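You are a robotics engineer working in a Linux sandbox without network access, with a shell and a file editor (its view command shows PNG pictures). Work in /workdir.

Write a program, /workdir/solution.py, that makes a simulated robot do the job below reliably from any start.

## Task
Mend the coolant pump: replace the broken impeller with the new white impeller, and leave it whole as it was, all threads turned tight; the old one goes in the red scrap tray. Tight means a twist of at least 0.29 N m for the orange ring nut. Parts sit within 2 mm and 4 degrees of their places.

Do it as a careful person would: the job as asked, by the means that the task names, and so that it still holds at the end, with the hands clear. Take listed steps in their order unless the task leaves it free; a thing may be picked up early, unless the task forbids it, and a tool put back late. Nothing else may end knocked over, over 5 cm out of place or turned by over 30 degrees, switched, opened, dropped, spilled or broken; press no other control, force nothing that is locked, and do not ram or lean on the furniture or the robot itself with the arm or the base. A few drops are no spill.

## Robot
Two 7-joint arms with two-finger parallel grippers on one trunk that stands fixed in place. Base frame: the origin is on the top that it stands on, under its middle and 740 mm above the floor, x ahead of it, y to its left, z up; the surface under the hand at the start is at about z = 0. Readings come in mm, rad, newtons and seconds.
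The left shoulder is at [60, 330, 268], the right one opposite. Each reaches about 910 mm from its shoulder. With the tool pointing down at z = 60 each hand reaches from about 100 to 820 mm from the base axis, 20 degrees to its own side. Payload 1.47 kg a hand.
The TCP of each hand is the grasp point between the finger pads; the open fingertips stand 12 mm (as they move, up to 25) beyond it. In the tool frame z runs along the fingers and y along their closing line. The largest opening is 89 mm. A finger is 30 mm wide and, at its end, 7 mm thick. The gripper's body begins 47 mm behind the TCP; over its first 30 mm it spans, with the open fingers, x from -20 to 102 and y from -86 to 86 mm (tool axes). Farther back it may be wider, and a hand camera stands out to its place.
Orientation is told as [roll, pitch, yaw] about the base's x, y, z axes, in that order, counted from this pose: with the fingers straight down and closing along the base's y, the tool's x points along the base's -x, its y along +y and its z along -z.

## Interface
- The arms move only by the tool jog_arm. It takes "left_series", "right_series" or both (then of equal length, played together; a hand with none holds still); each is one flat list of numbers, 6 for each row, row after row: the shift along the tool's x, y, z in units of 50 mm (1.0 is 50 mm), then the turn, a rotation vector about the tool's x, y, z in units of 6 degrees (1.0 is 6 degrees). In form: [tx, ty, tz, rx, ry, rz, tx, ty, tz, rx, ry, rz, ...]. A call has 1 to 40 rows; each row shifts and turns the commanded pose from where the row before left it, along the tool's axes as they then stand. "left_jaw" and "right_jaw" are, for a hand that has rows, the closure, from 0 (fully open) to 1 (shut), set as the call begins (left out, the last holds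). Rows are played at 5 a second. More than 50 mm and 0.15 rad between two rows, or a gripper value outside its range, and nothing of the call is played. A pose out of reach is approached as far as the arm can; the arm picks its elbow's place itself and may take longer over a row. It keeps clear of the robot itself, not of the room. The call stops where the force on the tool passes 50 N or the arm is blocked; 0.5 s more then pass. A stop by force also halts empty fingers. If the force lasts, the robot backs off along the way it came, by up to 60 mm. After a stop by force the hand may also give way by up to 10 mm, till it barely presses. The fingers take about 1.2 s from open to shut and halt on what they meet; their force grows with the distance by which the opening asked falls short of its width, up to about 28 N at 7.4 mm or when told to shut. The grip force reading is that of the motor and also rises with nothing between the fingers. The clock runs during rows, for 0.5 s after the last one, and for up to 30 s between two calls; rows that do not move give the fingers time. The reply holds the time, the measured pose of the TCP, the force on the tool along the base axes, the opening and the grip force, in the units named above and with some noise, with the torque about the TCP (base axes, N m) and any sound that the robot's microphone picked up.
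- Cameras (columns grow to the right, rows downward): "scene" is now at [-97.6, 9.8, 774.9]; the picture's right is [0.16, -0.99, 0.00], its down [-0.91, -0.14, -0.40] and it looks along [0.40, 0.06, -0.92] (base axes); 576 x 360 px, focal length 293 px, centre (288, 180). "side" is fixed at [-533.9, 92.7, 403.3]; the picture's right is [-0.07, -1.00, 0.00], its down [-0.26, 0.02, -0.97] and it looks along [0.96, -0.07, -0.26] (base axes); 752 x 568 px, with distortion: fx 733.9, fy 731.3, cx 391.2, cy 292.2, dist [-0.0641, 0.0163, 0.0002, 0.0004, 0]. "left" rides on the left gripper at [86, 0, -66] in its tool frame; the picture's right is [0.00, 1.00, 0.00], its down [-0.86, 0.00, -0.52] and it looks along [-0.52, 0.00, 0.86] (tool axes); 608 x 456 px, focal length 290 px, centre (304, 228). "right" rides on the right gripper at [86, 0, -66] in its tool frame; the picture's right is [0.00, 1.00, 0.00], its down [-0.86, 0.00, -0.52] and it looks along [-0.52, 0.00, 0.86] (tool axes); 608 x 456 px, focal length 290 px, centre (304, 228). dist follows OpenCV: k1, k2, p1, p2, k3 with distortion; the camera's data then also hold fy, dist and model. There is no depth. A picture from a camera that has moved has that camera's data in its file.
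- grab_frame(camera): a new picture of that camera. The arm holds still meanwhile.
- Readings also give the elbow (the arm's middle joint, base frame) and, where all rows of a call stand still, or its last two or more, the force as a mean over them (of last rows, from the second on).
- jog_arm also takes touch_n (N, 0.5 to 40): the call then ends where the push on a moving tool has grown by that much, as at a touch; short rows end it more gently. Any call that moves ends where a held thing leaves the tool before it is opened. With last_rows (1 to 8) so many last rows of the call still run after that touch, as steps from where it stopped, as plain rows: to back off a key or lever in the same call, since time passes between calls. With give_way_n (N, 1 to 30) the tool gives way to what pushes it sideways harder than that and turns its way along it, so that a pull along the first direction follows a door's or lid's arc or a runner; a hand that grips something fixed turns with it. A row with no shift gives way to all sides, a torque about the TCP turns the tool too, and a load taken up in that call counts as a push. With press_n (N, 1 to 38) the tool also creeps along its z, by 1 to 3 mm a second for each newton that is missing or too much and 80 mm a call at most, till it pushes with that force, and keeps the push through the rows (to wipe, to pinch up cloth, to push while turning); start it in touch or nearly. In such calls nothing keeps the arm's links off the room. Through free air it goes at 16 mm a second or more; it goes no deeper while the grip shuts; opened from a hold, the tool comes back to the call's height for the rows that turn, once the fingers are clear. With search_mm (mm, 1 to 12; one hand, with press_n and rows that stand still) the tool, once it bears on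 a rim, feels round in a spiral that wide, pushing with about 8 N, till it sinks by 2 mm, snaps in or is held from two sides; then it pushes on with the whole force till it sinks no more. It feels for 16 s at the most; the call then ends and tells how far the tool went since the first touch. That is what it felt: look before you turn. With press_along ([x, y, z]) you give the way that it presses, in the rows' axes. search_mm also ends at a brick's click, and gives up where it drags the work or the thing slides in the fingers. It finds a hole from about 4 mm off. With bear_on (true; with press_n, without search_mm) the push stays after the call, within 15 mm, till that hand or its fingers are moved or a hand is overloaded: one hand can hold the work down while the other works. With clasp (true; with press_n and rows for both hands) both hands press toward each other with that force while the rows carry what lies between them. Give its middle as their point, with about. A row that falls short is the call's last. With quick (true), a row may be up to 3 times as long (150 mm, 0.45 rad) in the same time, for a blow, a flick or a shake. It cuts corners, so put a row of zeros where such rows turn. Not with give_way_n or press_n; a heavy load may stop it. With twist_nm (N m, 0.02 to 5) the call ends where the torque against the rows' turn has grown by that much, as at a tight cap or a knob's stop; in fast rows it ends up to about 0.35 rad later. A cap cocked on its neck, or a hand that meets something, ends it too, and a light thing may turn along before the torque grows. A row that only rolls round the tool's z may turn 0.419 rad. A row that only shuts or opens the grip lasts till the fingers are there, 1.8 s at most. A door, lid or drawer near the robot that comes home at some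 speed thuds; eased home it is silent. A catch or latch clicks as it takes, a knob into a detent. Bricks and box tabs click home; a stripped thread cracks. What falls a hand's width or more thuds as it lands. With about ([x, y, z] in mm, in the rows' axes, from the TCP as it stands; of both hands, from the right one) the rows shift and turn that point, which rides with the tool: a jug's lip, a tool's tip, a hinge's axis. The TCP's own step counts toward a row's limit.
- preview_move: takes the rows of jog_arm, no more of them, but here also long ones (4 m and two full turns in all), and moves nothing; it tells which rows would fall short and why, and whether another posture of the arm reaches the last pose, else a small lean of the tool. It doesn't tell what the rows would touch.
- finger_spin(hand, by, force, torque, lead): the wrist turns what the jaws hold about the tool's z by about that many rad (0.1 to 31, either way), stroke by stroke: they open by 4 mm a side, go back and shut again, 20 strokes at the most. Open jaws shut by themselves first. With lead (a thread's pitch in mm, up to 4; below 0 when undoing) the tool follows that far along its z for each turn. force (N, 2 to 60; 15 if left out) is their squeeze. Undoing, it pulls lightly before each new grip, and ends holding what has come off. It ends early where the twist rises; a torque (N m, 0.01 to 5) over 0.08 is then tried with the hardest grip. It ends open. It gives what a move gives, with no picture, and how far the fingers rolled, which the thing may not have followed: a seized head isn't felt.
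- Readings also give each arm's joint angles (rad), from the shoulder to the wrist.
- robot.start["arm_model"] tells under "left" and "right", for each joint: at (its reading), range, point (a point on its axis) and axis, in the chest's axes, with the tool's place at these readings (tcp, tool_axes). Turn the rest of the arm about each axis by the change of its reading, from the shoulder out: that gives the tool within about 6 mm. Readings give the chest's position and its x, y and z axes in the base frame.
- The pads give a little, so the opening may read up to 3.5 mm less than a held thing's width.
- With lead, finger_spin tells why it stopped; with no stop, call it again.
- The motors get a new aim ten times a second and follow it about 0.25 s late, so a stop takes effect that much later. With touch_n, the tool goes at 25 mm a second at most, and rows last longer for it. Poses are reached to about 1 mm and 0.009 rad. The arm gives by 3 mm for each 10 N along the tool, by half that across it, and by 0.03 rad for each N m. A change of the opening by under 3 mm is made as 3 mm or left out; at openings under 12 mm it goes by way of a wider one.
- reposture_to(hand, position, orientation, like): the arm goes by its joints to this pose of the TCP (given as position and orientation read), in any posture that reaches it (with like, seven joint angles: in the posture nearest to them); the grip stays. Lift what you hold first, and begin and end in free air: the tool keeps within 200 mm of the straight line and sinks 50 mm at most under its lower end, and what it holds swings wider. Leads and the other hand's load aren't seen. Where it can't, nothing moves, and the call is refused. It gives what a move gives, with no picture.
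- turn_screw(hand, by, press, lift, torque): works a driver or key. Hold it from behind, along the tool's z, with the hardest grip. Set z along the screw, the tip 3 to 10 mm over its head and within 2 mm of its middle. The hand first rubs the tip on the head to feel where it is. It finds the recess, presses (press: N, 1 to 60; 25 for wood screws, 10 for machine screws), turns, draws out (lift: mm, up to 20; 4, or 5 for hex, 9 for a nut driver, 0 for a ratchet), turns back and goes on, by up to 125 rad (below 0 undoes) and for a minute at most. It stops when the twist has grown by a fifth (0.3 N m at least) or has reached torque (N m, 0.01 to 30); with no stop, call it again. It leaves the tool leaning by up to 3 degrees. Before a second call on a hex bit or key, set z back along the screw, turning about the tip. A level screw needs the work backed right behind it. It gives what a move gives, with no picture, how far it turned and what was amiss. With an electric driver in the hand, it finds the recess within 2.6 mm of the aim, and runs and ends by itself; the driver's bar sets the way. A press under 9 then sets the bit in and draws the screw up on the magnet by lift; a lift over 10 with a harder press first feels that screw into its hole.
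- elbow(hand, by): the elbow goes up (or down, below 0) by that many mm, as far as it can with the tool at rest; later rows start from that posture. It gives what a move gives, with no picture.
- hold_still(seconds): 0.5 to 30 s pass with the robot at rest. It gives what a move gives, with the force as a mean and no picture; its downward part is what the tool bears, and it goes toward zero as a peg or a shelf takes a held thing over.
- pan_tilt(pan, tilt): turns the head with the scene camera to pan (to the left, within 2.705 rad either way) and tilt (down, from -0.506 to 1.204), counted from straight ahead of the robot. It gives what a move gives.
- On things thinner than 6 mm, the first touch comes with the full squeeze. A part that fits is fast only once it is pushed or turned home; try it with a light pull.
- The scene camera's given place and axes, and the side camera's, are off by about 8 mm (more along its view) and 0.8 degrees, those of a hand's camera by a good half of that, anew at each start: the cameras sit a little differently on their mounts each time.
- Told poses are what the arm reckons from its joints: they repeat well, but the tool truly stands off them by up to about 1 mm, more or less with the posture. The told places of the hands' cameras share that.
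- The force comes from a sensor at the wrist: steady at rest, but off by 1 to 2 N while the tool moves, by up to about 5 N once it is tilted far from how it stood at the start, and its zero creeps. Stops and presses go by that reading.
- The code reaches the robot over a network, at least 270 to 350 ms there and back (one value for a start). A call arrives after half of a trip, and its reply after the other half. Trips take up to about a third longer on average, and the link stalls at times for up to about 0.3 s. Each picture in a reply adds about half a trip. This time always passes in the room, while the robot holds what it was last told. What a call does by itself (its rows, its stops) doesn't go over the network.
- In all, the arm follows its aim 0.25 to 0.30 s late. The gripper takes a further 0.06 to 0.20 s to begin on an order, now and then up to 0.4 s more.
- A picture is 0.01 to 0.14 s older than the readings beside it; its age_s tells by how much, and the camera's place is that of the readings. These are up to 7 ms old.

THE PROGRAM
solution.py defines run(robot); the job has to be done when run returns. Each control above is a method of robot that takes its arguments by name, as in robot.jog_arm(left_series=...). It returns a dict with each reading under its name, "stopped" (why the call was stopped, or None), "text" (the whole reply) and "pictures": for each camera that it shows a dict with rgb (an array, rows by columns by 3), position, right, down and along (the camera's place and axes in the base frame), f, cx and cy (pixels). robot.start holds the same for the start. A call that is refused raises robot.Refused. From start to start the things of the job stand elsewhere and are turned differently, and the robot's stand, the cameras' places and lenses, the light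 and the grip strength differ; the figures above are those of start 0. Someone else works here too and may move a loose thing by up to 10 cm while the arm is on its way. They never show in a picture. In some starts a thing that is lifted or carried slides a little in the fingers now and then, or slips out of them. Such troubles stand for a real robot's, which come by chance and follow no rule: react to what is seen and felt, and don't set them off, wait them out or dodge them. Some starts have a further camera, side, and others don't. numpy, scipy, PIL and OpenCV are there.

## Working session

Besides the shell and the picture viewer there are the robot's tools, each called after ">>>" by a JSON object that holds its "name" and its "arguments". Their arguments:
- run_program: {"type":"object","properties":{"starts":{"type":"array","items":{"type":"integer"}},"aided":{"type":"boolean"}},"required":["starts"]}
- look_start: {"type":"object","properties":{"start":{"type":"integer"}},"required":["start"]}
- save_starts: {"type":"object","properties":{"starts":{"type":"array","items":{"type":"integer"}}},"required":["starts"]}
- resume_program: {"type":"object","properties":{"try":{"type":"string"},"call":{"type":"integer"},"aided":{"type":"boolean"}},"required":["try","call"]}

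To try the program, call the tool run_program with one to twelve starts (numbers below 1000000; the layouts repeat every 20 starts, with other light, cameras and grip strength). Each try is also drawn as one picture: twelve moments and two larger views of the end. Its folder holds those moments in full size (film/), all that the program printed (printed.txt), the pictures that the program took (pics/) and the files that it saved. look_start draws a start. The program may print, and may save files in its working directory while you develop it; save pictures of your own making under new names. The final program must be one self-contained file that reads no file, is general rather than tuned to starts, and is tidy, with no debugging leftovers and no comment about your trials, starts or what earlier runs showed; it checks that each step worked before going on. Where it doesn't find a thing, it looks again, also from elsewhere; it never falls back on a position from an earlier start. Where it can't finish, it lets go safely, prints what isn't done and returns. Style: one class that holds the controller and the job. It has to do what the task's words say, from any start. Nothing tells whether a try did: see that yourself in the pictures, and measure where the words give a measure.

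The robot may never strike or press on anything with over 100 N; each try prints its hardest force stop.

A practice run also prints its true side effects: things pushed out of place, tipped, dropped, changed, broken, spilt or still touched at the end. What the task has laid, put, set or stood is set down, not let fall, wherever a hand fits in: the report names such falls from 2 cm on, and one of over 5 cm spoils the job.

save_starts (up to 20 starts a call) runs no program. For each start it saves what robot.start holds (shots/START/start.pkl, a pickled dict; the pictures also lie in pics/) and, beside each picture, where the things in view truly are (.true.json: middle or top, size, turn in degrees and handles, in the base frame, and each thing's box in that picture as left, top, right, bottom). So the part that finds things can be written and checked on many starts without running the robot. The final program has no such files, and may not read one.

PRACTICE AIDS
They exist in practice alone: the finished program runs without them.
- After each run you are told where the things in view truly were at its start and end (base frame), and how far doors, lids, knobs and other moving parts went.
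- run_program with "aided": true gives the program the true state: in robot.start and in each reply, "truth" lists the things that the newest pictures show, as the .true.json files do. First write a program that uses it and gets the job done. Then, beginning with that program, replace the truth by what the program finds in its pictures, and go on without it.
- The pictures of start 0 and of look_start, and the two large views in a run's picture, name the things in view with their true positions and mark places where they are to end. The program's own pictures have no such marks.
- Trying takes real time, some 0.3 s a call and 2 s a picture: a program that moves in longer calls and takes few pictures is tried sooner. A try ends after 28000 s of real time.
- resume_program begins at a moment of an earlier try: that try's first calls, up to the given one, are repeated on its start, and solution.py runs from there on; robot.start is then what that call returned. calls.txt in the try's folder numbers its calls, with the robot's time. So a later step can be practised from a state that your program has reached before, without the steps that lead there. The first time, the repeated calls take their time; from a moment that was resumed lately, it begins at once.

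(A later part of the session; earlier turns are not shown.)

```bash
cd /workdir; sed -n 880,1304p dev/main.py
```

```text
        plane = np.dstack([*np.meshgrid(ticks + view.eye[0], ticks + view.eye[1]), np.full((len(ticks),) * 2, 16.0)])
        bare = self.open_to(view.eye, plane[::4, ::4].reshape(-1, 3)).reshape(plane[::4, ::4].shape[:2])
        bare = cv2.resize(np.float32(bare), plane.shape[:2])
        grain = self.sample(view.grain, self.project(view, plane)) * bare[..., None]
        grain *= np.linalg.norm(grain, axis=2, keepdims=True)
        curly = (cv2.GaussianBlur(np.linalg.norm(grain, axis=2), (0, 0), 6)
                 - np.linalg.norm(cv2.GaussianBlur(grain, (0, 0), 6), axis=2))
        peaks = (curly == cv2.dilate(curly, np.ones((13, 13)))) & (curly > 0.03) & (bare > 0.5)
        best = (0.42, None, None)
        for spot, tilt in itertools.product(plane[peaks][np.argsort(-curly[peaks])[:8]] * (1, 1, 0), tilts):
            poses = [(self.resting(part, spot, axis), axis) for axis in self.tilted([tilt], 24)]
            score, foot, axis = self.search(view, part, poses, (24, 24, 0))
            if score > best[0] - 0.12:
                found = self.fit_at_rest(view, part, foot, axis, 4)
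                middle = found[1] + found[2] * part.height / 2
                if (found[0] > best[0] and self.open_to(view.eye, middle[None] + 5 * UP)[0]
                        and self.right_colour(view, part, *found[1:])):
                    best = found
        if best[1] is not None:
            part.foot, part.axis = best[1:]
        return best[1] is not None

    def overlooked(self, pose, spots):
        """Which spots the hand camera shows well from a tool pose."""
        axes = self.axes_of(pose)
        eye = pose[:3] + axes @ CAMERA_PLACE
        right, down, along = ((spots - eye) @ axes @ CAMERA_AXES).T
        shown = (np.abs(right) < 0.8 * along) & (down > -0.62 * along) & (down < 0.12 * along)
        shown[shown] = self.open_to(eye, spots[shown])
        return shown

    def look_for(self, part):
        """Look for a part all over the bench, beginning where it was last."""
        part.foot = None
        centre = self.pump if part.last is None else part.last
        tilts = part.rests if part.place == "astray" else (0,)
        ticks = np.arange(-630, 631, 30.0)
        spots = np.array([self.pump + (x, y, 20) for x in ticks for y in ticks if np.hypot(x, y) < 630])
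        spots = spots[self.gap_to_blocks(np.c_[spots, np.full(len(spots), 12)][:, None],
                                         self.room_blocks() + self.robot_blocks()) > 0]
        if part.place == "astray" and np.linalg.norm((centre - self.pump)[:2]) < 120:
            self.travel(np.array([(*self.pump[:2], 215, yaw, 0) for yaw in self.around(self.pose()[3])]), 0, FULL_OPENING)
            if self.spot_on_pump(self.photo(), part):
                return
        for hand in sorted(HANDS, key=lambda hand: hand != self.hand):
            for _ in range(14):
                reach = np.linalg.norm(spots[:, :2] - self.model[hand]["point"][0][:2], axis=1)
                chance = np.exp(-np.linalg.norm((spots - centre)[:, :2], axis=1) / 110) * (reach < 780)
                if not chance.any():
                    break
                self.use(hand)
                aim = spots[chance.argmax()]
                goals = np.array([(aim[0] + x, aim[1] + y, 280, yaw, 0) for yaw in self.around(self.pose()[3])[::2]
                                  for x, y in ((0, 0), (130, 0), (-130, 0), (0, 130), (0, -130))])
                gains = np.array([chance[self.overlooked(goal, spots)].sum() for goal in goals])
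                try:
                    self.travel(goals, 0, FULL_OPENING, extra=-8 * gains / max(gains.max(), 1e-9))
                except RuntimeError:
                    spots = spots[np.linalg.norm(spots - aim, axis=1) > 120]
                    continue
                if self.scan(self.photo(), part, tilts):
                    if not self.in_tray(self.ground(part, part.foot, part.axis)):
                        part.place = "bench"
                    return
                spots = spots[~self.overlooked(self.pose(), spots) & (np.linalg.norm(spots - aim, axis=1) > 20)]
        part.place = "astray"
        raise RuntimeError(f"the {part.name} was not found")

    def measure_load(self, view):
        """Look how the held part sits between the fingers; True if it is seen there."""
        part, frame = self.held, view.tool_axes
        prior = view.tcp + frame @ part.in_hand[0], frame @ part.in_hand[1]
        pinch = prior[0] + np.mean(part.shank) * prior[1] - 4 * UP
        axes = [Rotation.from_rotvec(turn * frame[:, 1]).apply(prior[1]) for turn in np.arange(-0.48, 0.5, 0.06)]
        start = self.search(view, part, [(pinch - np.mean(part.shank) * axis, axis) for axis in axes],
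                            (13, 1, 11), np.array([view.axes[:, 1], frame[:, 1]]))[1:]
        slid = self.settle(view, part, start, start, (3, 0.7, 3, 0.005, 0.04, 0.005), frame)
        still = self.settle(view, part, prior, prior, (0.4, 0.7, 0.4, 0.005, 0.01, 0.005), frame)
        score, foot, axis = slid if slid[0] > still[0] + 0.04 else still
        if score > 0.4:
            part.in_hand = frame.T @ (foot - view.tcp), frame.T @ axis
        return score > 0.4

    # ------------------------------------------------------------------ handling parts

    def grips(self, part, foot, axis, yaw, leans=None):
        """Tool poses that take a part by as much of its shank as they can, from all sides that allow it."""
        upright = axis[2] > 0.95
        yaws = self.around(yaw)
        if abs(axis[2]) < 0.95:
            yaws = yaw + (np.arctan2(axis[1], axis[0]) - yaw) % np.pi + np.pi * np.arange(-2, 2)
        if leans is None:
            leans = LEANS if upright else np.arange(-0.75, 1.1, 0.15)
        floor = foot[2] + part.tips if upright else self.ground(part, foot, axis)[2] + 2.5
        tip = self.finger_length(part.width)
        shank = foot + np.outer(np.arange(part.shank[0], part.shank[1] + 0.1), axis)
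        corners = np.array([(x, 0, z) for x in (-15, 15) for z in (tip, tip - 45)])
        offsets = np.array([(x, 0, tip - depth) for x in np.arange(-12, 13, 1.5) for depth in np.arange(-8, 22, 0.5)])
        poses = []
        for turn, lean in itertools.product(yaws, leans):
            axes = self.axes_of(np.array([0, 0, 0, turn, lean]))
            tcp = shank.mean(0) - offsets @ axes.T
            pads = tcp[:, None] + corners @ axes.T
            clear = (pads[..., 2] >= floor - 1e-6) & ((pads - foot) @ axis >= part.shank[0] if part is not self.nut else True)
            x, _, z = np.moveaxis((shank - tcp[:, None]) @ axes, 2, 0)
            taken = np.clip(np.minimum(12 - np.abs(x), tip - z), 0, 1).sum(1)
            merit = np.where(clear.all(1), taken - 0.2 * np.abs(offsets[:, 0]) - 0.01 * np.abs(offsets[:, 2] - tip + 12), 0)
            if merit.max() > 4:
                poses.append((*tcp[merit.argmax()], turn, lean))
        return np.reshape(poses, (-1, 5))

    def grip_here(self, part):
        """The grip on a part that is nearest to how the hand stands."""
        here = self.pose()
        poses = self.grips(part, part.foot, part.axis, here[3], [here[4] * (abs(here[4]) > 0.04)])
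        poses = poses[np.abs(poses[:, 3] - here[3]) < 0.4]
        if not len(poses):
            raise RuntimeError(f"the {part.name} does not lie as it seemed to")
        return poses[0]

    @staticmethod
    def settings(part, slant, place):
        """Leans at which to set down a part that is upright at lean slant, as (lean, cost)."""
        tilts = [(0.0, 0.0)]
        if place != "pump":
            tilts = [(side * (rest + off * part.sway), (9 if place == "bench" else 1) * i + 5 * abs(off) * part.sway)
                     for i, rest in enumerate(part.rests) for off in (0, 0.5, 1) for side in (-1, 1)]
        leans = {round((slant + tilt + np.pi) % (2 * np.pi) - np.pi, 6): cost for tilt, cost in tilts}
        options = sorted(((lean, cost) for lean, cost in leans.items() if -0.85 < lean < 1.25),
                         key=lambda option: option[1] + 3 * abs(option[0]))
        return options[:1 if abs(slant) < 0.6 else 4]

    def holding_at(self, spot, yaw, lean):
        """The tool pose at which the held part rests on a spot."""
        axes = self.axes_of(np.array([0, 0, 0, yaw, lean]))
        offset, axis = self.held.in_hand
        return np.r_[self.resting(self.held, spot, axes @ axis) - axes @ offset, yaw, lean]

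    def slant(self):
        """The lean at which the held part is upright."""
        return np.arctan2(self.held.in_hand[1][0], -self.held.in_hand[1][2])

    def reach_for(self, part, place=None):
        """Bring the open fingers round a part, in a grip that suits the place it goes to."""
        goals = self.grips(part, part.foot, part.axis, self.pose()[3], None if place else LEANS[:1])
        extra = 0.0
        if part.axis[2] < 0.95:
            slants = [np.arctan2(x, -z) for x, _, z in part.axis @ self.axes_of(goals)]
            extra = [min((cost + 4 * abs(lean) for lean, cost in self.settings(part, slant, "bench")), default=30)
                     for slant in slants]
        elif place in ("pump", "tray"):
            onward = self.ease(self.hand, part, self.destination(part, place))
            extra = [onward.get(lean, 20) for lean in goals[:, 4]]
        spot = self.ground(part, part.foot, part.axis)
        rise = max(part.height, 53 - spot[2]) - (part.tips if part.axis[2] > 0.95 else 3) + 14
        self.travel(goals, rise, part.opening, self.spared(spot, part), extra)
        for stage in ("over", "round"):
            last = part.foot
            if not self.spot(self.photo(), part):
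                part.foot, part.last = None, last
                raise RuntimeError(f"the {part.name} is not where it was")
            if np.linalg.norm(part.foot - last) > (15 if stage == "over" else 6):
                raise RuntimeError(f"the {part.name} has moved")
            goal = self.grip_here(part)
            if stage == "over":
                self.move(np.r_[goal[:2], self.pose()[2], goal[3:]])
            if self.move(goal, step=5, touch=6):
                raise RuntimeError(f"the fingers met something on their way to the {part.name}")

    def close_on(self, part):
        self.grip(0)
        if abs(self.read("grip_width") - part.width) > 4:
            self.grip(part.opening)
            raise RuntimeError(f"the fingers missed the {part.name}")
        tcp, axes = self.tool()
        part.in_hand = axes.T @ (part.foot - tcp) * (1, 0, 1), self.unit(axes.T @ part.axis * (1, 0, 1))

    def lift_out(self, part):
        """Lift the gripped part clear of what it stood in or on."""
        spot, before = self.ground(part, part.foot, part.axis), part.place
        self.held, part.foot, part.place = part, None, "hand"
        if self.move(self.lifted(20 if self.at_pump(spot) else 6), step=5, touch=12):
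            self.release(before)
            raise RuntimeError(f"the {part.name} is stuck")
        self.move(self.lifted(max(self.brim(spot) + 20 - self.ground(part, *self.load())[2], 0)), step=25)

    def brim(self, spot):
        """The height that a load has to pass at a spot."""
        if not self.at_pump(spot):
            return 30 if self.in_tray(spot) else 10
        tops = [p.foot[2] + p.height for p in self.parts if p.foot is not None and self.at_pump(p.foot)]
        return max([self.housing.height, *tops])

    def release(self, place):
        part = self.held
        part.foot, part.axis = self.load()
        part.place, self.held = place, None
        self.grip(part.opening)

    def free_spots(self, part):
        """Places on the mat with room for a part and for the hand round it, the best first."""
        low, high = self.mat.min(0), self.mat.max(0)
        spots = np.array([(x, y, 0) for x in np.arange(low[0], high[0], 15) for y in np.arange(low[1], high[1], 15)
                          if cv2.pointPolygonTest(self.mat, (x, y), True) > part.radius + 8
                          and not self.in_tray(np.array([x, y, 0]))])
        balls = np.c_[spots + UP, np.zeros(len(spots))][:, None]
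        room = self.gap_to_blocks(balls, self.room_blocks())
        own = self.gap_to_blocks(balls, self.robot_blocks())
        from_pump = np.linalg.norm(spots - self.pump, axis=1)
        from_base = np.linalg.norm(spots[:, :2] - self.model[self.hand]["point"][0][:2], axis=1)
        merit = (np.minimum(room, 70) + np.minimum(own, 130) + np.minimum(from_pump, 150) - 0.15 * from_pump
                 - np.maximum(np.abs(from_base - 420) - 130, 0))
        chosen = []
        for i in np.argsort(-merit):
            if room[i] > part.radius + 22 and all(np.linalg.norm(spots[i] - spot) > 50 for spot in chosen):
                chosen.append(spots[i])
        return chosen[:5]

    def carry(self, place):
        """Carry the held part over a place and line it up. Returns the spot and the pose to go down to."""
        part = self.held
        spots = self.free_spots(part) if place == "bench" else [self.destination(part, place)]
        options = [(spot, yaw, lean, cost) for spot in spots for yaw in self.around(self.pose()[3])
                   for lean, cost in self.settings(part, self.slant(), place)]
        if not options:
            raise RuntimeError("no clear way for this hand")
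        goals = np.array([self.holding_at(*option[:3]) for option in options])
        rise = self.brim(spots[0]) + 20 - spots[0][2] + (60 if place == "tray" else 0)
        goal = self.travel(goals, rise, None, self.spared(spots[0]), [option[3] for option in options])
        spot = options[np.abs(goals - goal).sum(1).argmin()][0]
        tilt, view = goal[4] - self.slant(), self.photo()
        if not self.measure_load(view) and place == "pump":
            raise RuntimeError(f"the {part.name} is not seen well in the fingers")
        if place == "tray":
            if not self.find_tray(view):
                raise RuntimeError("the tray is not where it was")
            if np.linalg.norm(self.destination(part, place) - spot) > 25:
                return self.carry(place)
            spot, rise = self.destination(part, place), rise - 60
        goal = self.holding_at(spot, self.pose()[3], (tilt + self.slant() + np.pi) % (2 * np.pi) - np.pi)
        for _ in range(2):
            self.move(goal + (0, 0, rise, 0, 0))
        return spot, goal

    def height_over(self, spot):
        """How far the held part is above a spot; where it seems to be, look whether it has only slid."""
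        if self.ground(self.held, *self.load())[2] > spot[2] + 3:
            self.measure_load(self.photo())
        return self.ground(self.held, *self.load())[2] - spot[2]

    def put(self, place):
        """Set the held part down on the bench, in the tray or in the pump, and see how it has ended."""
        part = self.held
        spot, goal = self.carry(place)
        if not (self.move(goal + (0, 0, 7, 0, 0), step=5, touch=3) or self.move(goal - (0, 0, 8, 0, 0), step=2, touch=3)):
            raise RuntimeError(f"the {part.name} touched nothing")
        if place == "pump" and self.height_over(spot) > 3:
            self.play(np.zeros((2, 6)), press_n=6, search_mm=6, press_along=(-UP @ self.tool()[1]).tolist())
        if self.height_over(spot) > (3 if place == "pump" else 10):
            if place == "bench":
                self.fixtures.setdefault("unknown", []).append(self.block(spot, 55, 30))
            raise RuntimeError(f"the {part.name} does not go down to its place")
        self.release("astray")
        self.move(self.lifted(part.height - part.tips + (10 if part.axis[2] > 0.99 else 45)), step=15)
        if place != "pump":
            tilt = min(part.rests, key=lambda rest: abs(rest - np.arccos(np.clip(part.axis[2], -1, 1))))
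            part.axis = np.r_[np.sin(tilt) * self.unit(part.axis[:2]), np.cos(tilt)]
            part.foot = self.resting(part, spot, part.axis)
        if not self.spot(self.photo(), part):
            part.foot, part.last = None, spot
        elif place != "pump" or (np.linalg.norm(part.foot - spot) < 2.2 and part.axis[2] > np.cos(0.06)):
            part.place = place

    def back_off(self):
        """Get the hand clear of the work after something has gone amiss."""
        if self.hand:
            if not self.held:
                self.grip(max(float(self.read("grip_width")), 50))
            self.rise_to(self.brim(self.pose()[:3]) + 85)

    def attempt(self, step, done, times):
        """Repeat a step, backing off after each mishap, until done() holds."""
        for _ in range(times):
            if done():
                return
            try:
                step()
            except (RuntimeError, self.robot.Refused) as mishap:
                print(f"{mishap}; trying again")
                self.back_off()
        if not done():
            raise RuntimeError("it failed too often")

    def advance(self, part, place):
        """Take the next step in bringing a part to a place."""
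        if self.held:
            self.put("bench")
        elif part.foot is None:
            self.look_for(part)
        else:
            other = HANDS[self.hand == "left"]
            cost = self.effort(self.hand, part, place)
            if cost > 7 and self.effort(other, part, place) < cost - 5:
                self.use(other)
            toppled = part.axis[2] < 0.9
            self.reach_for(part, place)
            self.close_on(part)
            self.lift_out(part)
            self.put("bench" if toppled and place == "pump" else place)

    def bring(self, part, place):
        self.attempt(lambda: self.advance(part, place), lambda: part.place == place and part.foot is not None, 14)

    # ------------------------------------------------------------------ the thread

    def free_turn(self):
        """How far the hand can turn over the pump from where it stands, clockwise (below 0) and against."""
        ends = []
        for way in (-1, 1):
            path = self.pose() + np.outer(way * 0.2 * np.arange(36), (0, 0, 0, 1, 0))
            cost = self.strain(self.hand, self.read("joint angles"), path[None], NUT["opening"], self.spared(self.pump))
            count = int(np.logical_and.accumulate(np.isfinite(cost[0])).sum()) - 1
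            while count > 1 and not self.allowed(path[:count]):
                count -= 2
            ends.append(way * 0.2 * max(count - 1, 0))
        if ends[1] - ends[0] < 1.2:
            raise RuntimeError("no room to turn the hand over the pump")
        return ends

    def roll(self, angle, pitch=0.0, pace=0.3, **guard):
        """Turn the hand about the upright, counter-clockwise and upwards along a thread if positive."""
        count = int(np.ceil(abs(angle) / pace))
        row = np.array([0, 0, -angle / (2 * np.pi) * pitch / 50, 0, 0, -np.degrees(angle) / 6]) / max(count, 1)
        return self.play(np.tile(row, (count, 1)), **guard)

    def wind_up(self, way, most):
        """Turn the open hand back, take the nut, and tell how far it can now be turned that way."""
        self.grip(self.nut.opening)
        back, forth = np.abs(self.free_turn())[::way]
        back = np.clip(most - forth, 0, back)
        self.roll(-way * back)
        self.nut.foot, self.nut.axis = np.r_[self.pump[:2], self.nut.foot[2]], UP
        self.move(self.grip_here(self.nut))
        self.close_on(self.nut)
        return min(back + forth, most)

    def unscrew(self):
        nut = self.nut
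        self.reach_for(nut)
        for _ in range(24):
            angle = self.wind_up(1, max((nut.seat + LOOSE + 0.4 - nut.foot[2]) / PITCH * 2 * np.pi, 1.5))
            self.roll(angle, PITCH)
            nut.foot = nut.foot + angle / (2 * np.pi) * PITCH * UP
            if nut.foot[2] > nut.seat + LOOSE and not self.move(self.lifted(5), step=2, touch=5):
                nut.foot = nut.foot + 5 * UP
                self.lift_out(nut)
                return
            if nut.foot[2] > nut.seat + LOOSE + 3:
                break
        self.grip(nut.opening)
        raise RuntimeError("the ring nut does not come off")

    def twist(self):
        """The steady twist on the tool about the upright."""
        self.state = self.robot.hold_still(seconds=0.5)
        return self.read("torque")[2]

    def tighten(self):
        """Turn the nut on in small steps; True once the twist on it has been read as tight."""
        self.grip(self.nut.opening)
        idle = self.twist()
        room = self.wind_up(-1, 1.0)
        for step in range(int(room / 0.035)):
            self.roll(-0.035)
            twist = self.twist() - idle
            if twist > TIGHT or (step > 14 and twist > 0.75 * TIGHT):
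                return True
            if step > 8 and twist < 0.15:
                break
        return False

    def screw_on(self):
        nut = self.nut
        self.reach_for(nut)
        for _ in range(24):
            brisk = (nut.foot[2] - nut.seat - 0.8) / PITCH * 2 * np.pi
            angle = self.wind_up(-1, max(brisk, 0) + 5)
            brisk = np.clip(brisk, 0, angle)
            stopped = self.roll(-brisk, PITCH, twist_nm=0.2) or self.roll(brisk - angle, PITCH, 0.1, twist_nm=0.2)
            nut.foot = nut.foot - angle / (2 * np.pi) * PITCH * UP
            self.grip(nut.opening)
            if stopped or nut.foot[2] < nut.seat:
                if not self.spot(self.photo(), nut):
                    raise RuntimeError("the ring nut is not seen on the pump")
                if nut.foot[2] < nut.seat + 1.2 and self.tighten():
                    self.grip(nut.opening)
                    self.move(self.lifted(35), step=15)
                    self.tight = self.spot(self.photo(), nut) and abs(nut.foot[2] - nut.seat) < 1.5
                    return
        raise RuntimeError("the ring nut does not come home")

    # ------------------------------------------------------------------ the job

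    def prepare(self):
        self.survey()
        self.use(min(HANDS, key=lambda hand: 2 * self.ease(hand, self.nut, self.nut.foot).get(0.0, 50)
                     + self.effort(hand, self.old, "tray")))

    def mend(self):
        self.attempt(self.prepare, lambda: self.mount, 3)
        self.attempt(lambda: self.look_for(self.new), lambda: self.new.foot is not None, 2)
        self.attempt(self.unscrew, lambda: self.nut.place != "pump", 4)
        self.bring(self.nut, "bench")
        self.bring(self.cover, "bench")
        self.bring(self.old, "tray")
        self.bring(self.new, "pump")
        self.bring(self.cover, "pump")
        self.bring(self.nut, "pump")
        self.tight = False
        self.attempt(self.screw_on, lambda: self.tight, 3)
        self.stow()


def run(robot):
    PumpRepair(robot).mend()
```

```bash
cd /workdir; cat dev/aid.py dev/mk.sh dev/ed.py dev/sh.py dev/t_fake.py dev/t_scan.py dev/t_fit.py
```

```text
import pickle, time, traceback
TRUE = {"ring nut": "orange ring nut", "inlet cover": "grey inlet cover", "broken impeller": "broken impeller", "new impeller": "white impeller"}
np.set_printoptions(precision=2, suppress=True, linewidth=220)
import builtins
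LOG = open("log.txt", "w", buffering=1)
def print(*a): builtins.print(*a, file=LOG)


class Spy:
    def __init__(s, robot):
        s.r = robot; s.start = robot.start; s.Refused = robot.Refused; s.n = 0; s.truth = {}; s.job = None; s.note(robot.start); s.t = 0
    def note(s, r):
        s.fresh = {o["name"]: o for o in r.get("truth") or [] if "centre" in o}
        s.truth.update(s.fresh)
    def __getattr__(s, name):
        def call(**k):
            s.n += 1
            try:
                r = getattr(s.r, name)(**k)
            except s.r.Refused as e:
                print(f"   #{s.n} {name} REFUSED {e}"); raise
            s.t = r.get("time", s.t)
            if name == "grab_frame": s.note(r); s.picture = r["pictures"][k["camera"]]
            ex = [x for x in r["text"].split("\n") if not x.startswith(("time", "left_", "right_", "chest", "head", "left joints", "right joints", "taken", "every row"))]
            if name in ("reposture_to", "elbow", "finger_spin"):
                h = k["hand"]; print(f"   #{s.n} {name} t={s.t} {h} p={r[h + '_position']} q={r[h + '_joint angles']}")
            if ex and not (len(ex) == 1 and "as much as was asked" in ex[0]): print(f"   #{s.n} {name}: {' / '.join(ex)[:260]}")
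            return r
        return call


class Aided(PumpRepair):
    shots = []
    def say(s, *a): print(f"#{s.robot.n} t={s.robot.t:.0f}", *a)
    def photo(s, camera=None):
        v = super().photo(camera); p = dict(s.robot.picture); p["rgb"] = cv2.imencode(".png", p["rgb"])[1]
        s.shots.append(dict(n=s.robot.n, picture=p, camera=camera or s.hand, state={k: x for k, x in s.state.items() if k not in ("pictures", "truth")}, truth=dict(s.robot.fresh),
                            mount=dict(s.mount), by=[f.name for f in traceback.extract_stack()[-5:-1]], pump=s.pump, held=s.held and (s.held.name, s.held.in_hand),
                            parts={p.name: (p.foot, p.axis, p.place) for p in s.parts}))
        return v
    def true(s, part):
        o = s.robot.fresh.get(TRUE[part.name]); return o and (np.array(o["centre"]), o["tilt"])
    def off(s, part, foot, axis):
        t = s.true(part)
        return t and f"err {foot + axis * part.height / 2 - t[0]} true {t[0]} tilt {np.degrees(np.arccos(min(1, axis[2]))):.1f}/{t[1]}"
    def leads(s, view):
        own = super().leads(view); t = s.robot.truth.get("white impeller")
        if not t or not USE_TRUTH: return own
        t = np.r_[t["centre"][:2], 0.]; s.say("leads", [(l - t)[:2].round().tolist() for l in own[:4]]); return [t]
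    def calibrate(s):
        super().calibrate(); t = s.robot.truth.get("orange ring nut"); s.say("mount", s.mount[s.hand][:3], s.mount[s.hand][3:] * 1000, "pump", s.pump, t and t["centre"])
    def settle(s, view, shape, *a, **k):
        r = super().settle(view, shape, *a, **k); s.say(traceback.extract_stack()[-2].name, shape.name, f"score {r[0]:.2f}", r[1], s.off(shape, *r[1:])); return r
    def spot(s, view, part, *a):
        last = part.foot; ok = super().spot(view, part, *a); t = s.true(part)
        if USE_TRUTH and t and t[1] < 5:
            foot = t[0] - UP * part.height / 2
            if not ok or np.linalg.norm(part.foot - foot) > 2.5:
                s.say("TRUTH USED", part.name, foot, "moved by", np.linalg.norm(foot - last).round()); part.foot, part.axis = foot, UP; return True
        return ok
    def measure_load(s):
        p = s.held; before = p.in_hand; super().measure_load(); t = s.true(p)
        if USE_TRUTH and t:
            tcp, A = s.tool(); mid = tcp + A @ (p.in_hand[0] + p.in_hand[1] * p.height / 2)
            was = tcp + A @ (before[0] + before[1] * p.height / 2); s.say("slide", p.name, A.T @ (t[0] - was), "tilt", t[1])
            if t[1] < 3 and np.linalg.norm(t[0] - was) < 2.5: p.in_hand = before
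            elif np.linalg.norm(t[0] - mid) > 2: s.say("TRUTH USED in hand"); p.in_hand = A.T @ (t[0] - tcp) - p.in_hand[1] * p.height / 2, p.in_hand[1]
    def travel(s, *a, **k):
        g = super().travel(*a, **k); s.say("travel", s.hand, g[:3].round(), np.degrees(g[3:]).round(), "q", s.read("joint angles")); return g
    def free_turn(s, *a):
        w = super().free_turn(*a); s.say("window", np.degrees(w).round()); return w
    def roll(s, angle, pitch=0.0, guard=None):
        r = super().roll(angle, pitch, guard)
        if pitch: s.say(f"roll {angle:.2f} stop={r} p", s.read("position"), "F", s.read("contact_force"), "T", s.read("torque")[2], "w", s.read("grip_width"))
        return r
    def lower_onto(s, *a):
        r = super().lower_onto(*a); s.say("lowered", r[0], f"high {r[1]:.1f} F", s.read("contact_force")); return r
    def close_on(s, part):
        super().close_on(part)
        if part is not s.nut or part.place != "pump": s.say("closed", part.name, s.read("grip_width"), part.in_hand[0], "F", s.read("contact_force"))


def run(robot):
    job = Aided(Spy(robot))
    try:
        job.mend()
    except Exception:
        print(traceback.format_exc()[-900:]); builtins.print("FAILED", traceback.format_exc().split("\n")[-2])
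        if job.hand:
            for k in range(2):
                job.photo("scene"); job.photo(job.hand); print("TRUTH", [(o["name"][:9], o["centre"], o["tilt"]) for o in job.robot.truth.values()]); job.state = job.robot.hold_still(seconds=2)
    finally:
        pickle.dump(job.shots, open("shots.pkl", "wb")); print("cpu", time.process_time())
#!/bin/bash
cd /workdir; (cat dev/main.py; echo "USE_TRUTH = ${1:-True}"; cat dev/aid.py) > solution.py; python3 -c "import ast;ast.parse(open('solution.py').read())"
class Ed:
    def __init__(s,f='/workdir/dev/main.py'): s.f=f; s.s=open(f).read()
    def rep(s,a,b):
        assert s.s.count(a)>=1,'MISSING: '+a
        s.s=s.s.replace(a,b)
    def cut(s,a,b,new):
        i=s.s.index(a); j=s.s.index(b,i); s.s=s.s[:i]+new+s.s[j:]
    def save(s): open(s.f,'w').write(s.s)
import sys,pickle,glob,cv2,numpy as np,importlib.util
from types import SimpleNamespace
np.set_printoptions(precision=2,suppress=True,linewidth=200)
sp=importlib.util.spec_from_file_location('main','/workdir/dev/main.py'); M=importlib.util.module_from_spec(sp); sp.loader.exec_module(M)
TRUE={"ring nut":"orange ring nut","inlet cover":"grey inlet cover","broken impeller":"broken impeller","new impeller":"white impeller"}
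START=pickle.load(open('/workdir/shots/0/start.pkl','rb'))
def shots(run):
    S=pickle.load(open(f'/workdir/runs/{run}/shots.pkl','rb'))
    for s in S: s['run']=run
    return S
def job_for(s,mount=None):
    j=M.PumpRepair(SimpleNamespace(start=START)); j.state=s['state']; j.mount=dict(mount or s['mount']); j.pump=s['pump']; j.housing.foot=s['pump']
    if s['camera']!='scene': j.hand=s['camera']
    for p in j.parts:
        p.foot,p.axis,p.place=s['parts'][p.name]
        if s['held'] and s['held'][0]==p.name: j.held=p; p.in_hand=s['held'][1]
    pic=dict(s['picture']); pic['rgb']=cv2.imdecode(pic['rgb'],1)
    return j,j.develop(pic,s['camera'])
def crop(v,c,r,Z=480,g=.8):
    s=Z/2/r
    return cv2.warpAffine((255*(v.rgb[:,:,::-1]/255.)**g).astype(np.uint8),np.array([[s,0,Z/2-s*c[0]],[0,s,Z/2-s*c[1]]]),(Z,Z),flags=cv2.INTER_CUBIC),(lambda u:tuple(np.round((u-c)*s+Z/2).astype(int).tolist()))
def sheet(L,cols=4,out='/tmp/b.png'):
    L=list(L)
    while len(L)%cols: L.append(np.zeros_like(L[0]))
    cv2.imwrite(out,np.vstack([np.hstack(L[i:i+cols]) for i in range(0,len(L),cols)]))
def label(im,t): return cv2.putText(im,t,(4,16),0,.5,(0,255,255),1)
def overlay(j,v,shape,foot,axis,Z=480,dots=True,margin=1.25):
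    mid=foot+axis*getattr(shape,'height',220)/2; r=v.f*max(getattr(shape,'height',50)/2,getattr(shape,'radius',25))*margin*1.15/((mid-v.eye)@v.axes[:,2])
    im,f=crop(v,j.project(v,mid),r,Z)
    if dots:
        P,_=j.outline(shape,foot,axis,v.eye); ok=j.in_sight(P,v.eye,[(shape,foot,axis),*j.solids(shape)])
        for u in j.project(v,P[ok]): cv2.circle(im,f(u),1,(0,255,0),-1)
    return im
import sys,time; sys.path.insert(0,'/workdir/dev')
from t_scene import *
from scipy.spatial.transform import Rotation as Rot
class Fake:
    def __init__(s,i):
        s.start=pickle.load(open(f'/workdir/shots/{i}/start.pkl','rb')); s.q={h:np.array(s.start[h+'_joint angles']) for h in main.HANDS}; s.w={h:89. for h in main.HANDS}; s.t=0; s.turned=0
    def reply(s,stopped=None):
        r=dict(stopped=stopped,text='',time=s.t)
        for h in main.HANDS:
            p,R,_,_=s.j.chain(h,s.q[h][None]); r[h+'_position']=p[0]; r[h+'_orientation']=Rot.from_matrix(R[0]*(-1,1,-1)).as_euler('xyz'); r[h+'_joint angles']=s.q[h]; r[h+'_grip_width']=s.w[h]
        return r
    def jog_arm(s,**k):
        for h in main.HANDS:
            if h+'_series' not in k: continue
            rows=np.reshape(k[h+'_series'],(-1,6)); assert len(rows)<=40
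            assert np.linalg.norm(rows[:,:3],axis=1).max()<=1 and np.linalg.norm(rows[:,3:5],axis=1).max()*.1047<=.15
            p,R,_,_=s.j.chain(h,s.q[h][None]); p=p[0];R=R[0];P=[];A=[]
            for r in rows: p=p+R@r[:3]*50; R=R@Rot.from_rotvec(r[3:]*np.radians(6)).as_matrix(); P.append(p);A.append(R)
            Q=s.j.follow(h,s.q[h],np.array([P]),np.array([A]))[0]; s.q[h]=Q[-1]
            lo,hi=np.array(s.j.model[h]['range']).T
            if (Q<lo).any() or (Q>hi).any(): print('   LIMIT',h,Q[-1].round(2).tolist())
            if h+'_jaw' in k: s.w[h]=max(89*(1-k[h+'_jaw']),s.width if k[h+'_jaw']==1 else 0)
        s.t+=len(rows)*.2+.9
        if 'twist_nm' in k:
            s.turned+=rows[:,5].sum()*.1047
            if s.turned>18.8: return s.reply('asked')
        return s.reply()
    def elbow(s,hand,by):
        q=s.q[hand]; p0,R0,pts,ax=s.j.chain(hand,q[None]); z0=pts[0,3,2]
        for i in range(200):
            p,R,pts,ax=s.j.chain(hand,q[None]); J=np.c_[np.cross(ax[0],p[0]-pts[0])/1000,ax[0]].T; n=np.linalg.svd(J)[2][-1]
            dz=s.j.chain(hand,(q+n*.02)[None])[2][0,3,2]-pts[0,3,2]
            if abs(dz)<.1 or pts[0,3,2]-z0>by: break
            q=s.j.follow(hand,q+n*.02*np.sign(dz),p0[None],R0[None])[0,0]
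        print('E',round(by),round(pts[0,3,2]-z0),end=' | '); s.q[hand]=q; return s.reply()
    def reposture_to(s,hand,like,**k): s.q[hand]=np.array(like); return s.reply()
    def preview_move(s,**k): return dict(text='')
    def pan_tilt(s,**k): return s.reply()
    def finger_spin(s,**k): return s.reply()
    def grab_frame(s,camera): return s.start
class Job(main.PumpRepair):
    def photo(s,c=None): return super().photo(c) if c else None
    def read_bench(s,v):
        ok=super().read_bench(v); s.shift_scene(np.r_[s.T['orange ring nut']['centre'][:2],0]-s.pump); s.new.foot=np.r_[s.imp,0.]
        a=np.radians(s.T['orange ring nut']['yaw']); s.tray=s.pump-220*np.array([np.cos(a),np.sin(a),0]); s.fixtures['tray']=[s.block(s.tray,30,5,(72,52),a)]
        return ok
    def calibrate(s): s.mount[s.hand]=np.zeros(6)
    def spot(s,*a): return True
    def measure_load(s): pass
    def close_on(s,p): s.robot.width=p.width; super().close_on(p)
    def lower_onto(s,*a): return super().lower_onto(*a)[0],0
    def routes(s,hand,joints,start,goals,*a):
        t=time.time(); r=super().routes(hand,joints,start,goals,*a)
        if hand==s.hand and np.allclose(joints,s.read('joint angles')): print(hand[0],(r[0][1][-1] if r else goals[0])[:2].round().astype(int).tolist(),'c%.1f'%(r[0][0] if r else 99),'t%d'%np.degrees(r[0][1][-1,4]) if r and abs(r[0][1][-1,4])>.01 else '',end=' | ')
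        return r
    def free_turn(s,h): e=super().free_turn(h); print('W',round(np.degrees(e[1]-e[0])),end=' | '); return e
if __name__=='__main__':
  for i in map(int,sys.argv[1:]):
    r=Fake(i); j=Job(r); r.j=j; j.T=truth(i); j.imp=j.T['white impeller']['centre'][:2]; print('START',i); t=time.time()
    try: j.mend()
    except RuntimeError as e: print('FAIL',e)
    print('time',round(r.t),'cpu',round(time.time()-t))
import sys; sys.path.insert(0,'/workdir/dev')
from sh import *
import time
UP=M.UP; bad=[]; st={}
for run in sys.argv[1:]:
    S=shots(run); ref=None
    sc=[s for s in S if s['camera']=='scene'][0]; j0,v0=job_for(sc); j0.read_bench(v0); j0.shift_scene(S[-1]['pump']-j0.pump)
    T={}
    for s in S: T.update(s['truth'])
    for s in S[-5:]:
        for name in TRUE:
            j,v=job_for(s); j.fixtures,j.tray,j.tray_angle=j0.fixtures,j0.tray,j0.tray_angle
            for q in j.parts: q.foot,q.axis=np.array(T[TRUE[q.name]]['centre'])-UP*q.height/2,UP
            p=[p for p in j.parts if p.name==name][0]; t=T[TRUE[name]]; c=np.array(t['centre']); p.foot=None
            if c[2]>60: continue
            exp=j.overlooked(j.pose(),np.array([[*c[:2],20]]))[0]
            log=[]; o=j.fit_at_rest; j.fit_at_rest=lambda *a:(log.append(o(*a)),log[-1])[1]
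            t0=time.time(); ok=j.scan(v,p,p.rests); dt=time.time()-t0
            if ok:
                err=np.linalg.norm(p.foot+p.axis*p.height/2-c); tl=np.degrees(np.arccos(np.clip(p.axis[2],-1,1))); score=[l[0] for l in log if l[1] is p.foot][0]
                res='good' if err<7 and abs(tl-t['tilt'])<10 else 'WRONG'
            else: res='MISS' if exp else 'none'; score=max([l[0] for l in log],default=0); err=tl=0
            st.setdefault((name,res),[]).append((score,dt))
            if res in('WRONG','MISS'):
                print(run,s['n'],name,res,'exp',exp,f"score {score:.2f} err {err:.0f} tilt {tl:.0f}/{t['tilt']} d {np.linalg.norm(c-v.eye):.0f}")
                bad.append(label(overlay(j,v,p,*((p.foot,p.axis) if ok else (c-UP*p.height/2,UP)),320,ok,2),f"{run[4:]} {s['n']} {name[:5]} {res}"))
for k in sorted(st): a=np.array(st[k]); print(k,len(a),'score',np.percentile(a[:,0],[0,20,50,100]),'time',a[:,1].mean().round(1))
if bad: sheet(bad[:24],6)
import sys; sys.path.insert(0,'/workdir/dev')
from sh import *
import time
UP=M.UP; R={}; bad=[]
for run in sys.argv[1:]:
    S=shots(run); cal=[s for s in S if 'calibrate' in s['by']]; mount={}
    for k in range(0,len(cal),4):
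        js=[job_for(s,{'x':0}) for s in cal[k:k+4]]; j=js[-1][0]; V=[v for _,v in js]; j.mount={}
        it=iter(V); j.photo=lambda:next(it); j.travel=j.move=j.roll=j.shift_scene=lambda *a,**k:None; j.free_turn=lambda h:(0,5); j.wrist=0
        if k==0: j.shift_scene=lambda d:[setattr(p,'foot',p.foot+d*(1,1,0)) for p in (*j.parts,j.housing) if p.foot is not None] and setattr(j,'pump',j.pump+d*(1,1,0))
        j.calibrate(); mount.update(j.mount)
        if k==0: pump=j.pump
        if 0: print(run,mount[j.hand]*[1,1,1,1e3,1e3,1e3],pump)
    for s in S:
        if s['camera'] not in mount or 'calibrate' in s['by']: continue
        j,v=job_for(s,mount); j.photo=lambda:v; j.pump=j.housing.foot=pump; sc=[]
        o=j.settle; j.settle=lambda *a,**k:(sc.append(o(*a,**k)),sc[-1])[1]
        if j.held:
            if 'measure_load' not in s['by']: continue
            p=j.held; j.measure_load(); foot,axis=sc[-1][1:]; key=p.name+' held'
        else:
            c=[p for p in j.parts if p.foot is not None and np.linalg.norm((p.foot-v.tcp)[:2])<25 and TRUE[p.name] in s['truth']]
            if not c: continue
            p=max(c,key=lambda p:p.seat+50*(p is j.nut)); j.spot(v,p); foot,axis=sc[-1][1:]; key=p.name+' '+p.place
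        t=s['truth'].get(TRUE[p.name])
        if not t: continue
        F=np.c_[np.cross(v.tool_axes[:,1],-UP),v.tool_axes[:,1],UP]; err=(foot+axis*p.height/2-t['centre'])@F+[0,0,.5*(p is not j.nut and p is not j.held)]; ax=np.degrees(axis@F)[:2]
        if np.abs(err).max()>1.8 or np.hypot(*ax)>t['tilt']+2.5: print('   BAD',run,s['n'],key,err,ax,t['tilt'],round(sc[-1][0],2)); bad.append(label(overlay(j,v,p,foot,axis),f"{run} {s['n']}"))
        else: R.setdefault(key,[]).append(np.r_[err,ax,sc[-1][0]])
for k in sorted(R): a=np.array(R[k]); print(f"{k:24s}{len(a):3d}",'mean',a.mean(0),'sd',a.std(0),'min score',a[:,-1].min().round(2))
if bad: sheet(bad[:12])
```

View /tmp/b.png

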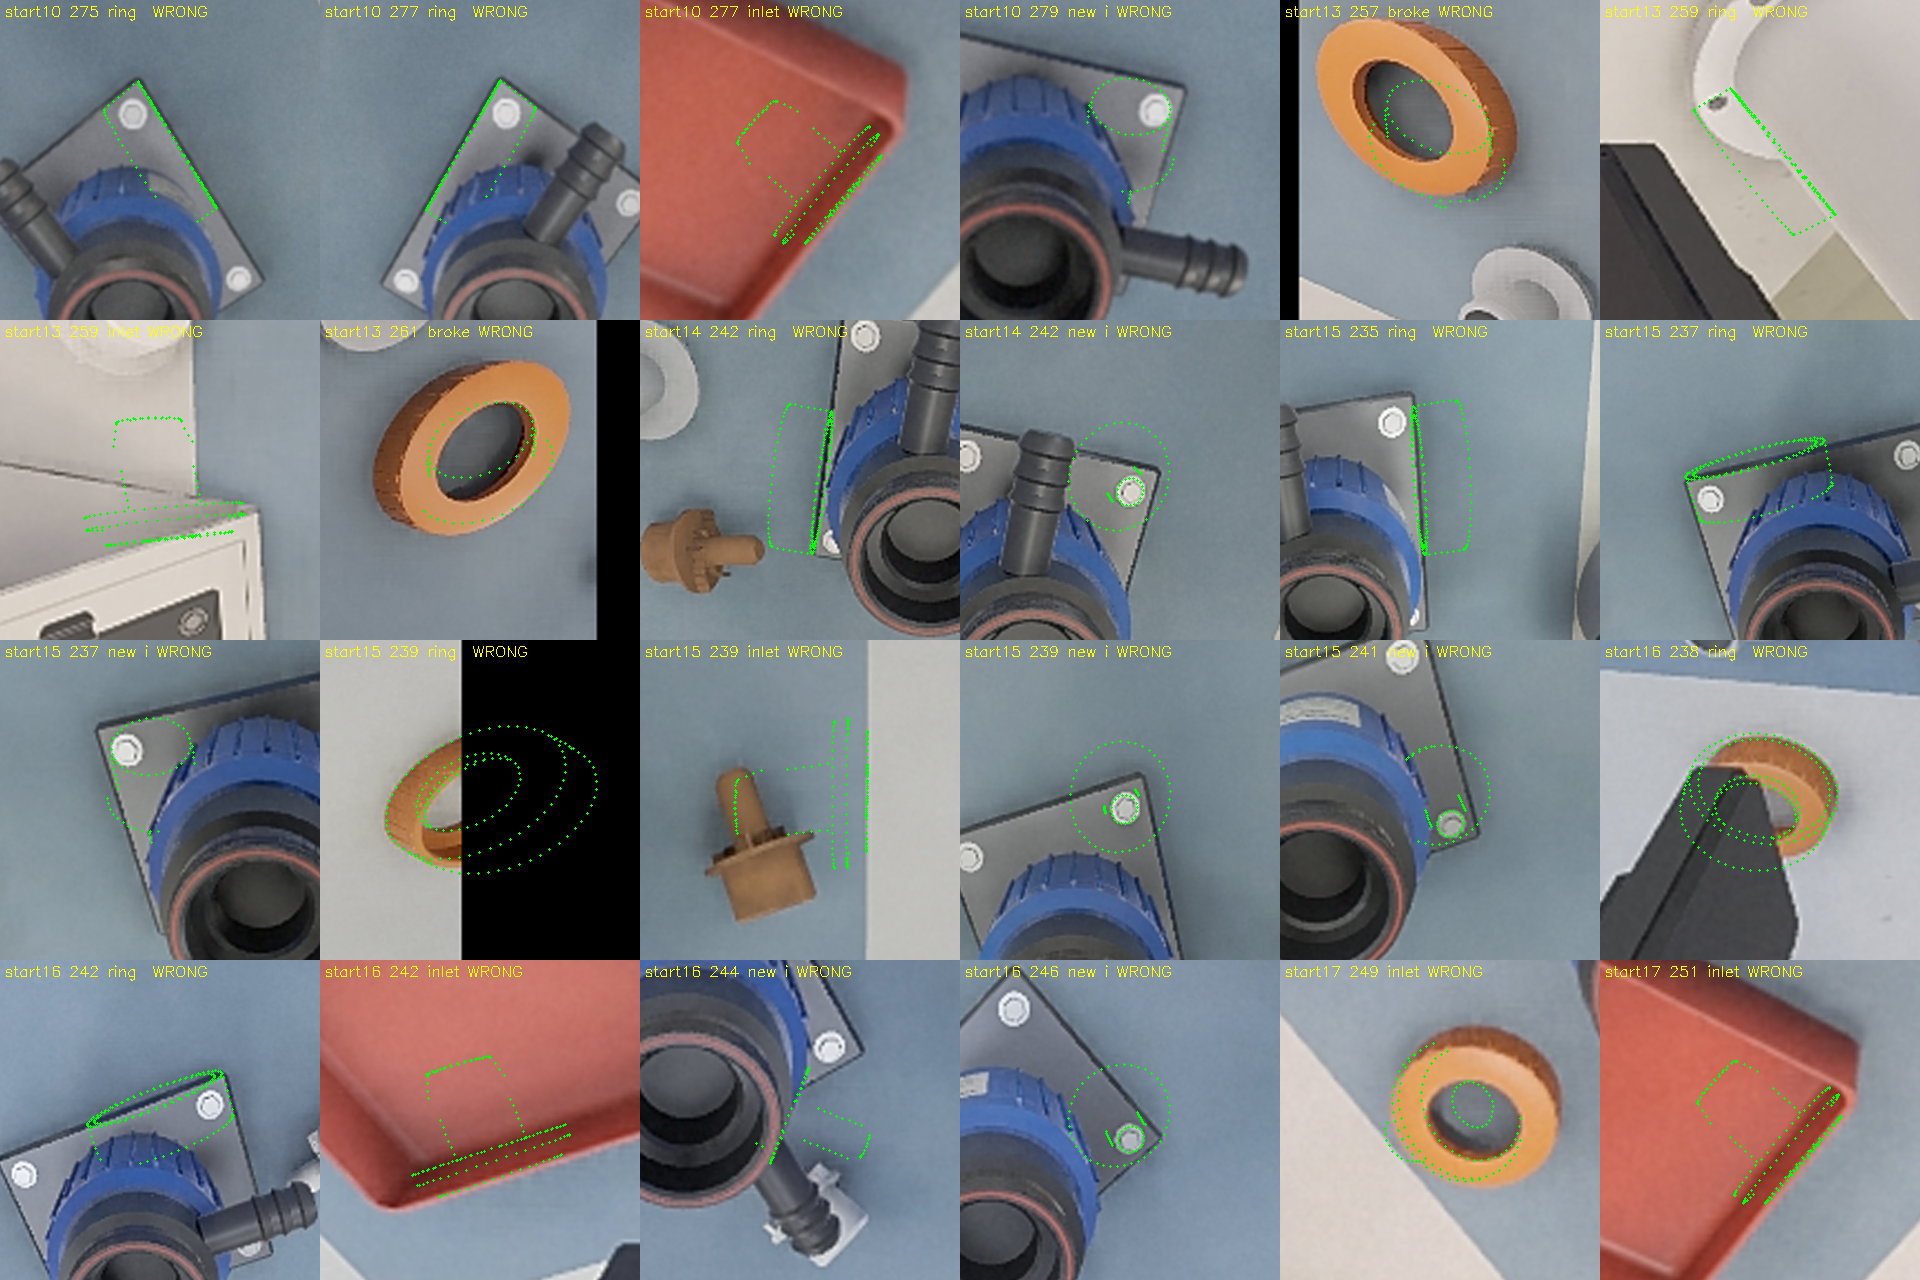

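```bash
cd /workdir; ls runs runs/013_start5 runs/012_start9; cat dev/lab1.py; cat dev/t_scene.py
```

```text
runs:
002_start0
003_start0
004_start0
005_start0
006_start0
007_start0
008_start0
009_start0
010_start0
011_start1
011_start3
012_start0
012_start1
012_start10
012_start11
012_start2
012_start3
012_start4
012_start5
012_start6
012_start7
012_start8
012_start9
013_start10
013_start12
013_start13
013_start14
013_start15
013_start16
013_start17
013_start18
013_start19
013_start5

runs/012_start9:
calls.txt
film
film.png
pics
printed.txt
shots.pkl
solution.py

runs/013_start5:
calls.txt
film
film.png
log.txt
pics
printed.txt
shots.pkl
solution.py


def mend(s):
    rng = np.random.default_rng(int(abs(s.state["left_position"][0]) * 10))
    s.survey()
    s.use(min(HANDS, key=lambda hand: 2 * s.ease(hand, s.nut, s.nut.foot)[0] + s.effort(hand, s.old, "tray")))
    s.reach_for(s.nut, turning=True)
    low, high = s.free_turn(s.pose()[2])
    s.regrip_nut((low + high) / 2 + 0.5)
    def T(tag):
        s.state = s.robot.hold_still(seconds=0.5); s.say("TORQUE", tag, s.read("torque"), s.read("contact_force"), "yaw", np.degrees(s.pose()[3]).round(1), s.read("grip_force"), s.read("grip_width"))
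    T("closed")
    for lim in (0.4, 0.15, 0.15):
        r = s.play(np.tile([0, 0, 0, 0, 0, 0.15], (30, 1)), guard={"twist_nm": lim}); s.say("stop", r, s.read("torque")); T(lim)
    s.grip(78); T("open"); s.photo(); s.say(s.robot.fresh.get("orange ring nut"))
    s.move(s.lifted(40))
    s.unscrew()
    def tr(part):
        o = s.robot.truth[TRUE[part.name]]; return np.array(o["centre"]), o["tilt"], o["yaw"]
    def drop(part):
        spots = s.free_spots(part); foot = spots[rng.integers(min(3, len(spots)))]
        h = rng.uniform(60, 160)
        s.travel(s.holding_at(foot + h * UP, s.around(s.pose()[3])), 0)
        lean = rng.choice([-1, 1]) * rng.uniform(0.3, 0.9)
        goal = s.pose() + (0, 0, 0, 0, lean)
        if not (np.isfinite(s.strain(s.hand, s.read("joint angles"), goal[None, None], 30)).all() and s.allowed(goal[None])):
            lean = -lean; goal = s.pose() + (0, 0, 0, 0, lean)
        if np.isfinite(s.strain(s.hand, s.read("joint angles"), goal[None, None], 30)).all() and s.allowed(goal[None]): s.move(goal)
        else: lean = 0
        s.held = None; s.grip(89); s.state = s.robot.hold_still(seconds=2); part.foot = None
        s.move(np.r_[s.pose()[:2], 240, s.pose()[3], 0]); s.photo(); s.photo("scene"); c, tilt, yaw = tr(part)
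        s.say("DROP", part.name, f"h {h:.0f} lean {np.degrees(lean):.0f} ->", (c - foot).round(), "tilt", tilt, "yaw", yaw); builtins.print(part.name[:5], int(h), (c - foot).round(), tilt, end="; ")
        part.foot, part.axis, part.place = c * (1, 1, 0), UP, "bench"
        return tilt < 3 and abs(c[2] - part.height / 2) < 2
    for part in (s.nut, s.cover, s.old, s.new):
        for k in range(3):
            try:
                if s.held is not part:
                    s.reach_for(part); s.close_on(part); s.lift_out(part)
                if not drop(part): break
            except RuntimeError as e:
                s.say("ERR", e); s.move(s.lifted(max(240 - s.pose()[2], 0))); break
    for part in s.parts:
        if part.foot is not None and not s.held:
            for z in (200, 110):
                try:
                    s.travel(np.array([(*part.foot[:2], z, y, l) for y in s.around(s.pose()[3] + 0.8) for l in (0, -0.27, 0.27)]), 0, 70, lambda g: rng.uniform(0, 1.5)); s.photo()
                except RuntimeError as e: s.say("ERR", e)
    s.travel(np.array([(*s.pump[:2], 240, y, 0) for y in s.around(s.pose()[3])]), 0, 89)
    low, high = s.free_turn(240)
    for yaw in np.linspace(low, high, 5):
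        s.roll(yaw - s.wrist); s.photo()
Aided.mend = mend
import sys,time; sys.path.insert(0,'/workdir/dev')
import json,glob,pickle,numpy as np,cv2
from types import SimpleNamespace as NS
import main
np.set_printoptions(precision=1,suppress=True,linewidth=200)
def truth(i):
    T={}
    for f in glob.glob(f'/workdir/shots/{i}/pics/*.true.json'):
        for t in json.load(open(f))['things']:
            if 'centre' in t: T[t['name']]=t
    return T
def setup(i):
    s=pickle.load(open(f'/workdir/shots/{i}/start.pkl','rb')); j=main.PumpRepair(NS(start=s)); v=j.develop(s['pictures']['scene'],'scene'); return j,v,j.read_bench(v)
if __name__=='__main__':
  for i in range(20):
    T=truth(i); t=time.time(); j,v,ok=setup(i)
    if not ok: print(i,'FAIL'); continue
    c=lambda n:np.array(T[n]['centre'][:2]) if n in T else np.zeros(2)
    e=j.pump[:2]-c('orange ring nut'); j.new.foot=None; leads=j.leads(v); L=j.fixtures['leaflet'][0]; P=j.fixtures['panel'][0]
    back=np.array([np.cos(L[2]),np.sin(L[2])]); lc=L[:2]-back*L[3]+back*102-e
    pv=np.array([-np.sin(P[2]),np.cos(P[2])])
    print(i,'pump',e,'tray',j.tray[:2]-e-c('red scrap tray'),round(np.degrees(j.tray_angle)),'leaf',lc-c('leaflet'),round((np.degrees(L[2])-T['leaflet']['yaw'])%180),'panel',round(abs((P[:2]-j.pump[:2])@pv)-500),'leads',[(l[:2]-e-c('white impeller')).round().tolist() for l in leads[:4]],round(time.time()-t,1))
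```

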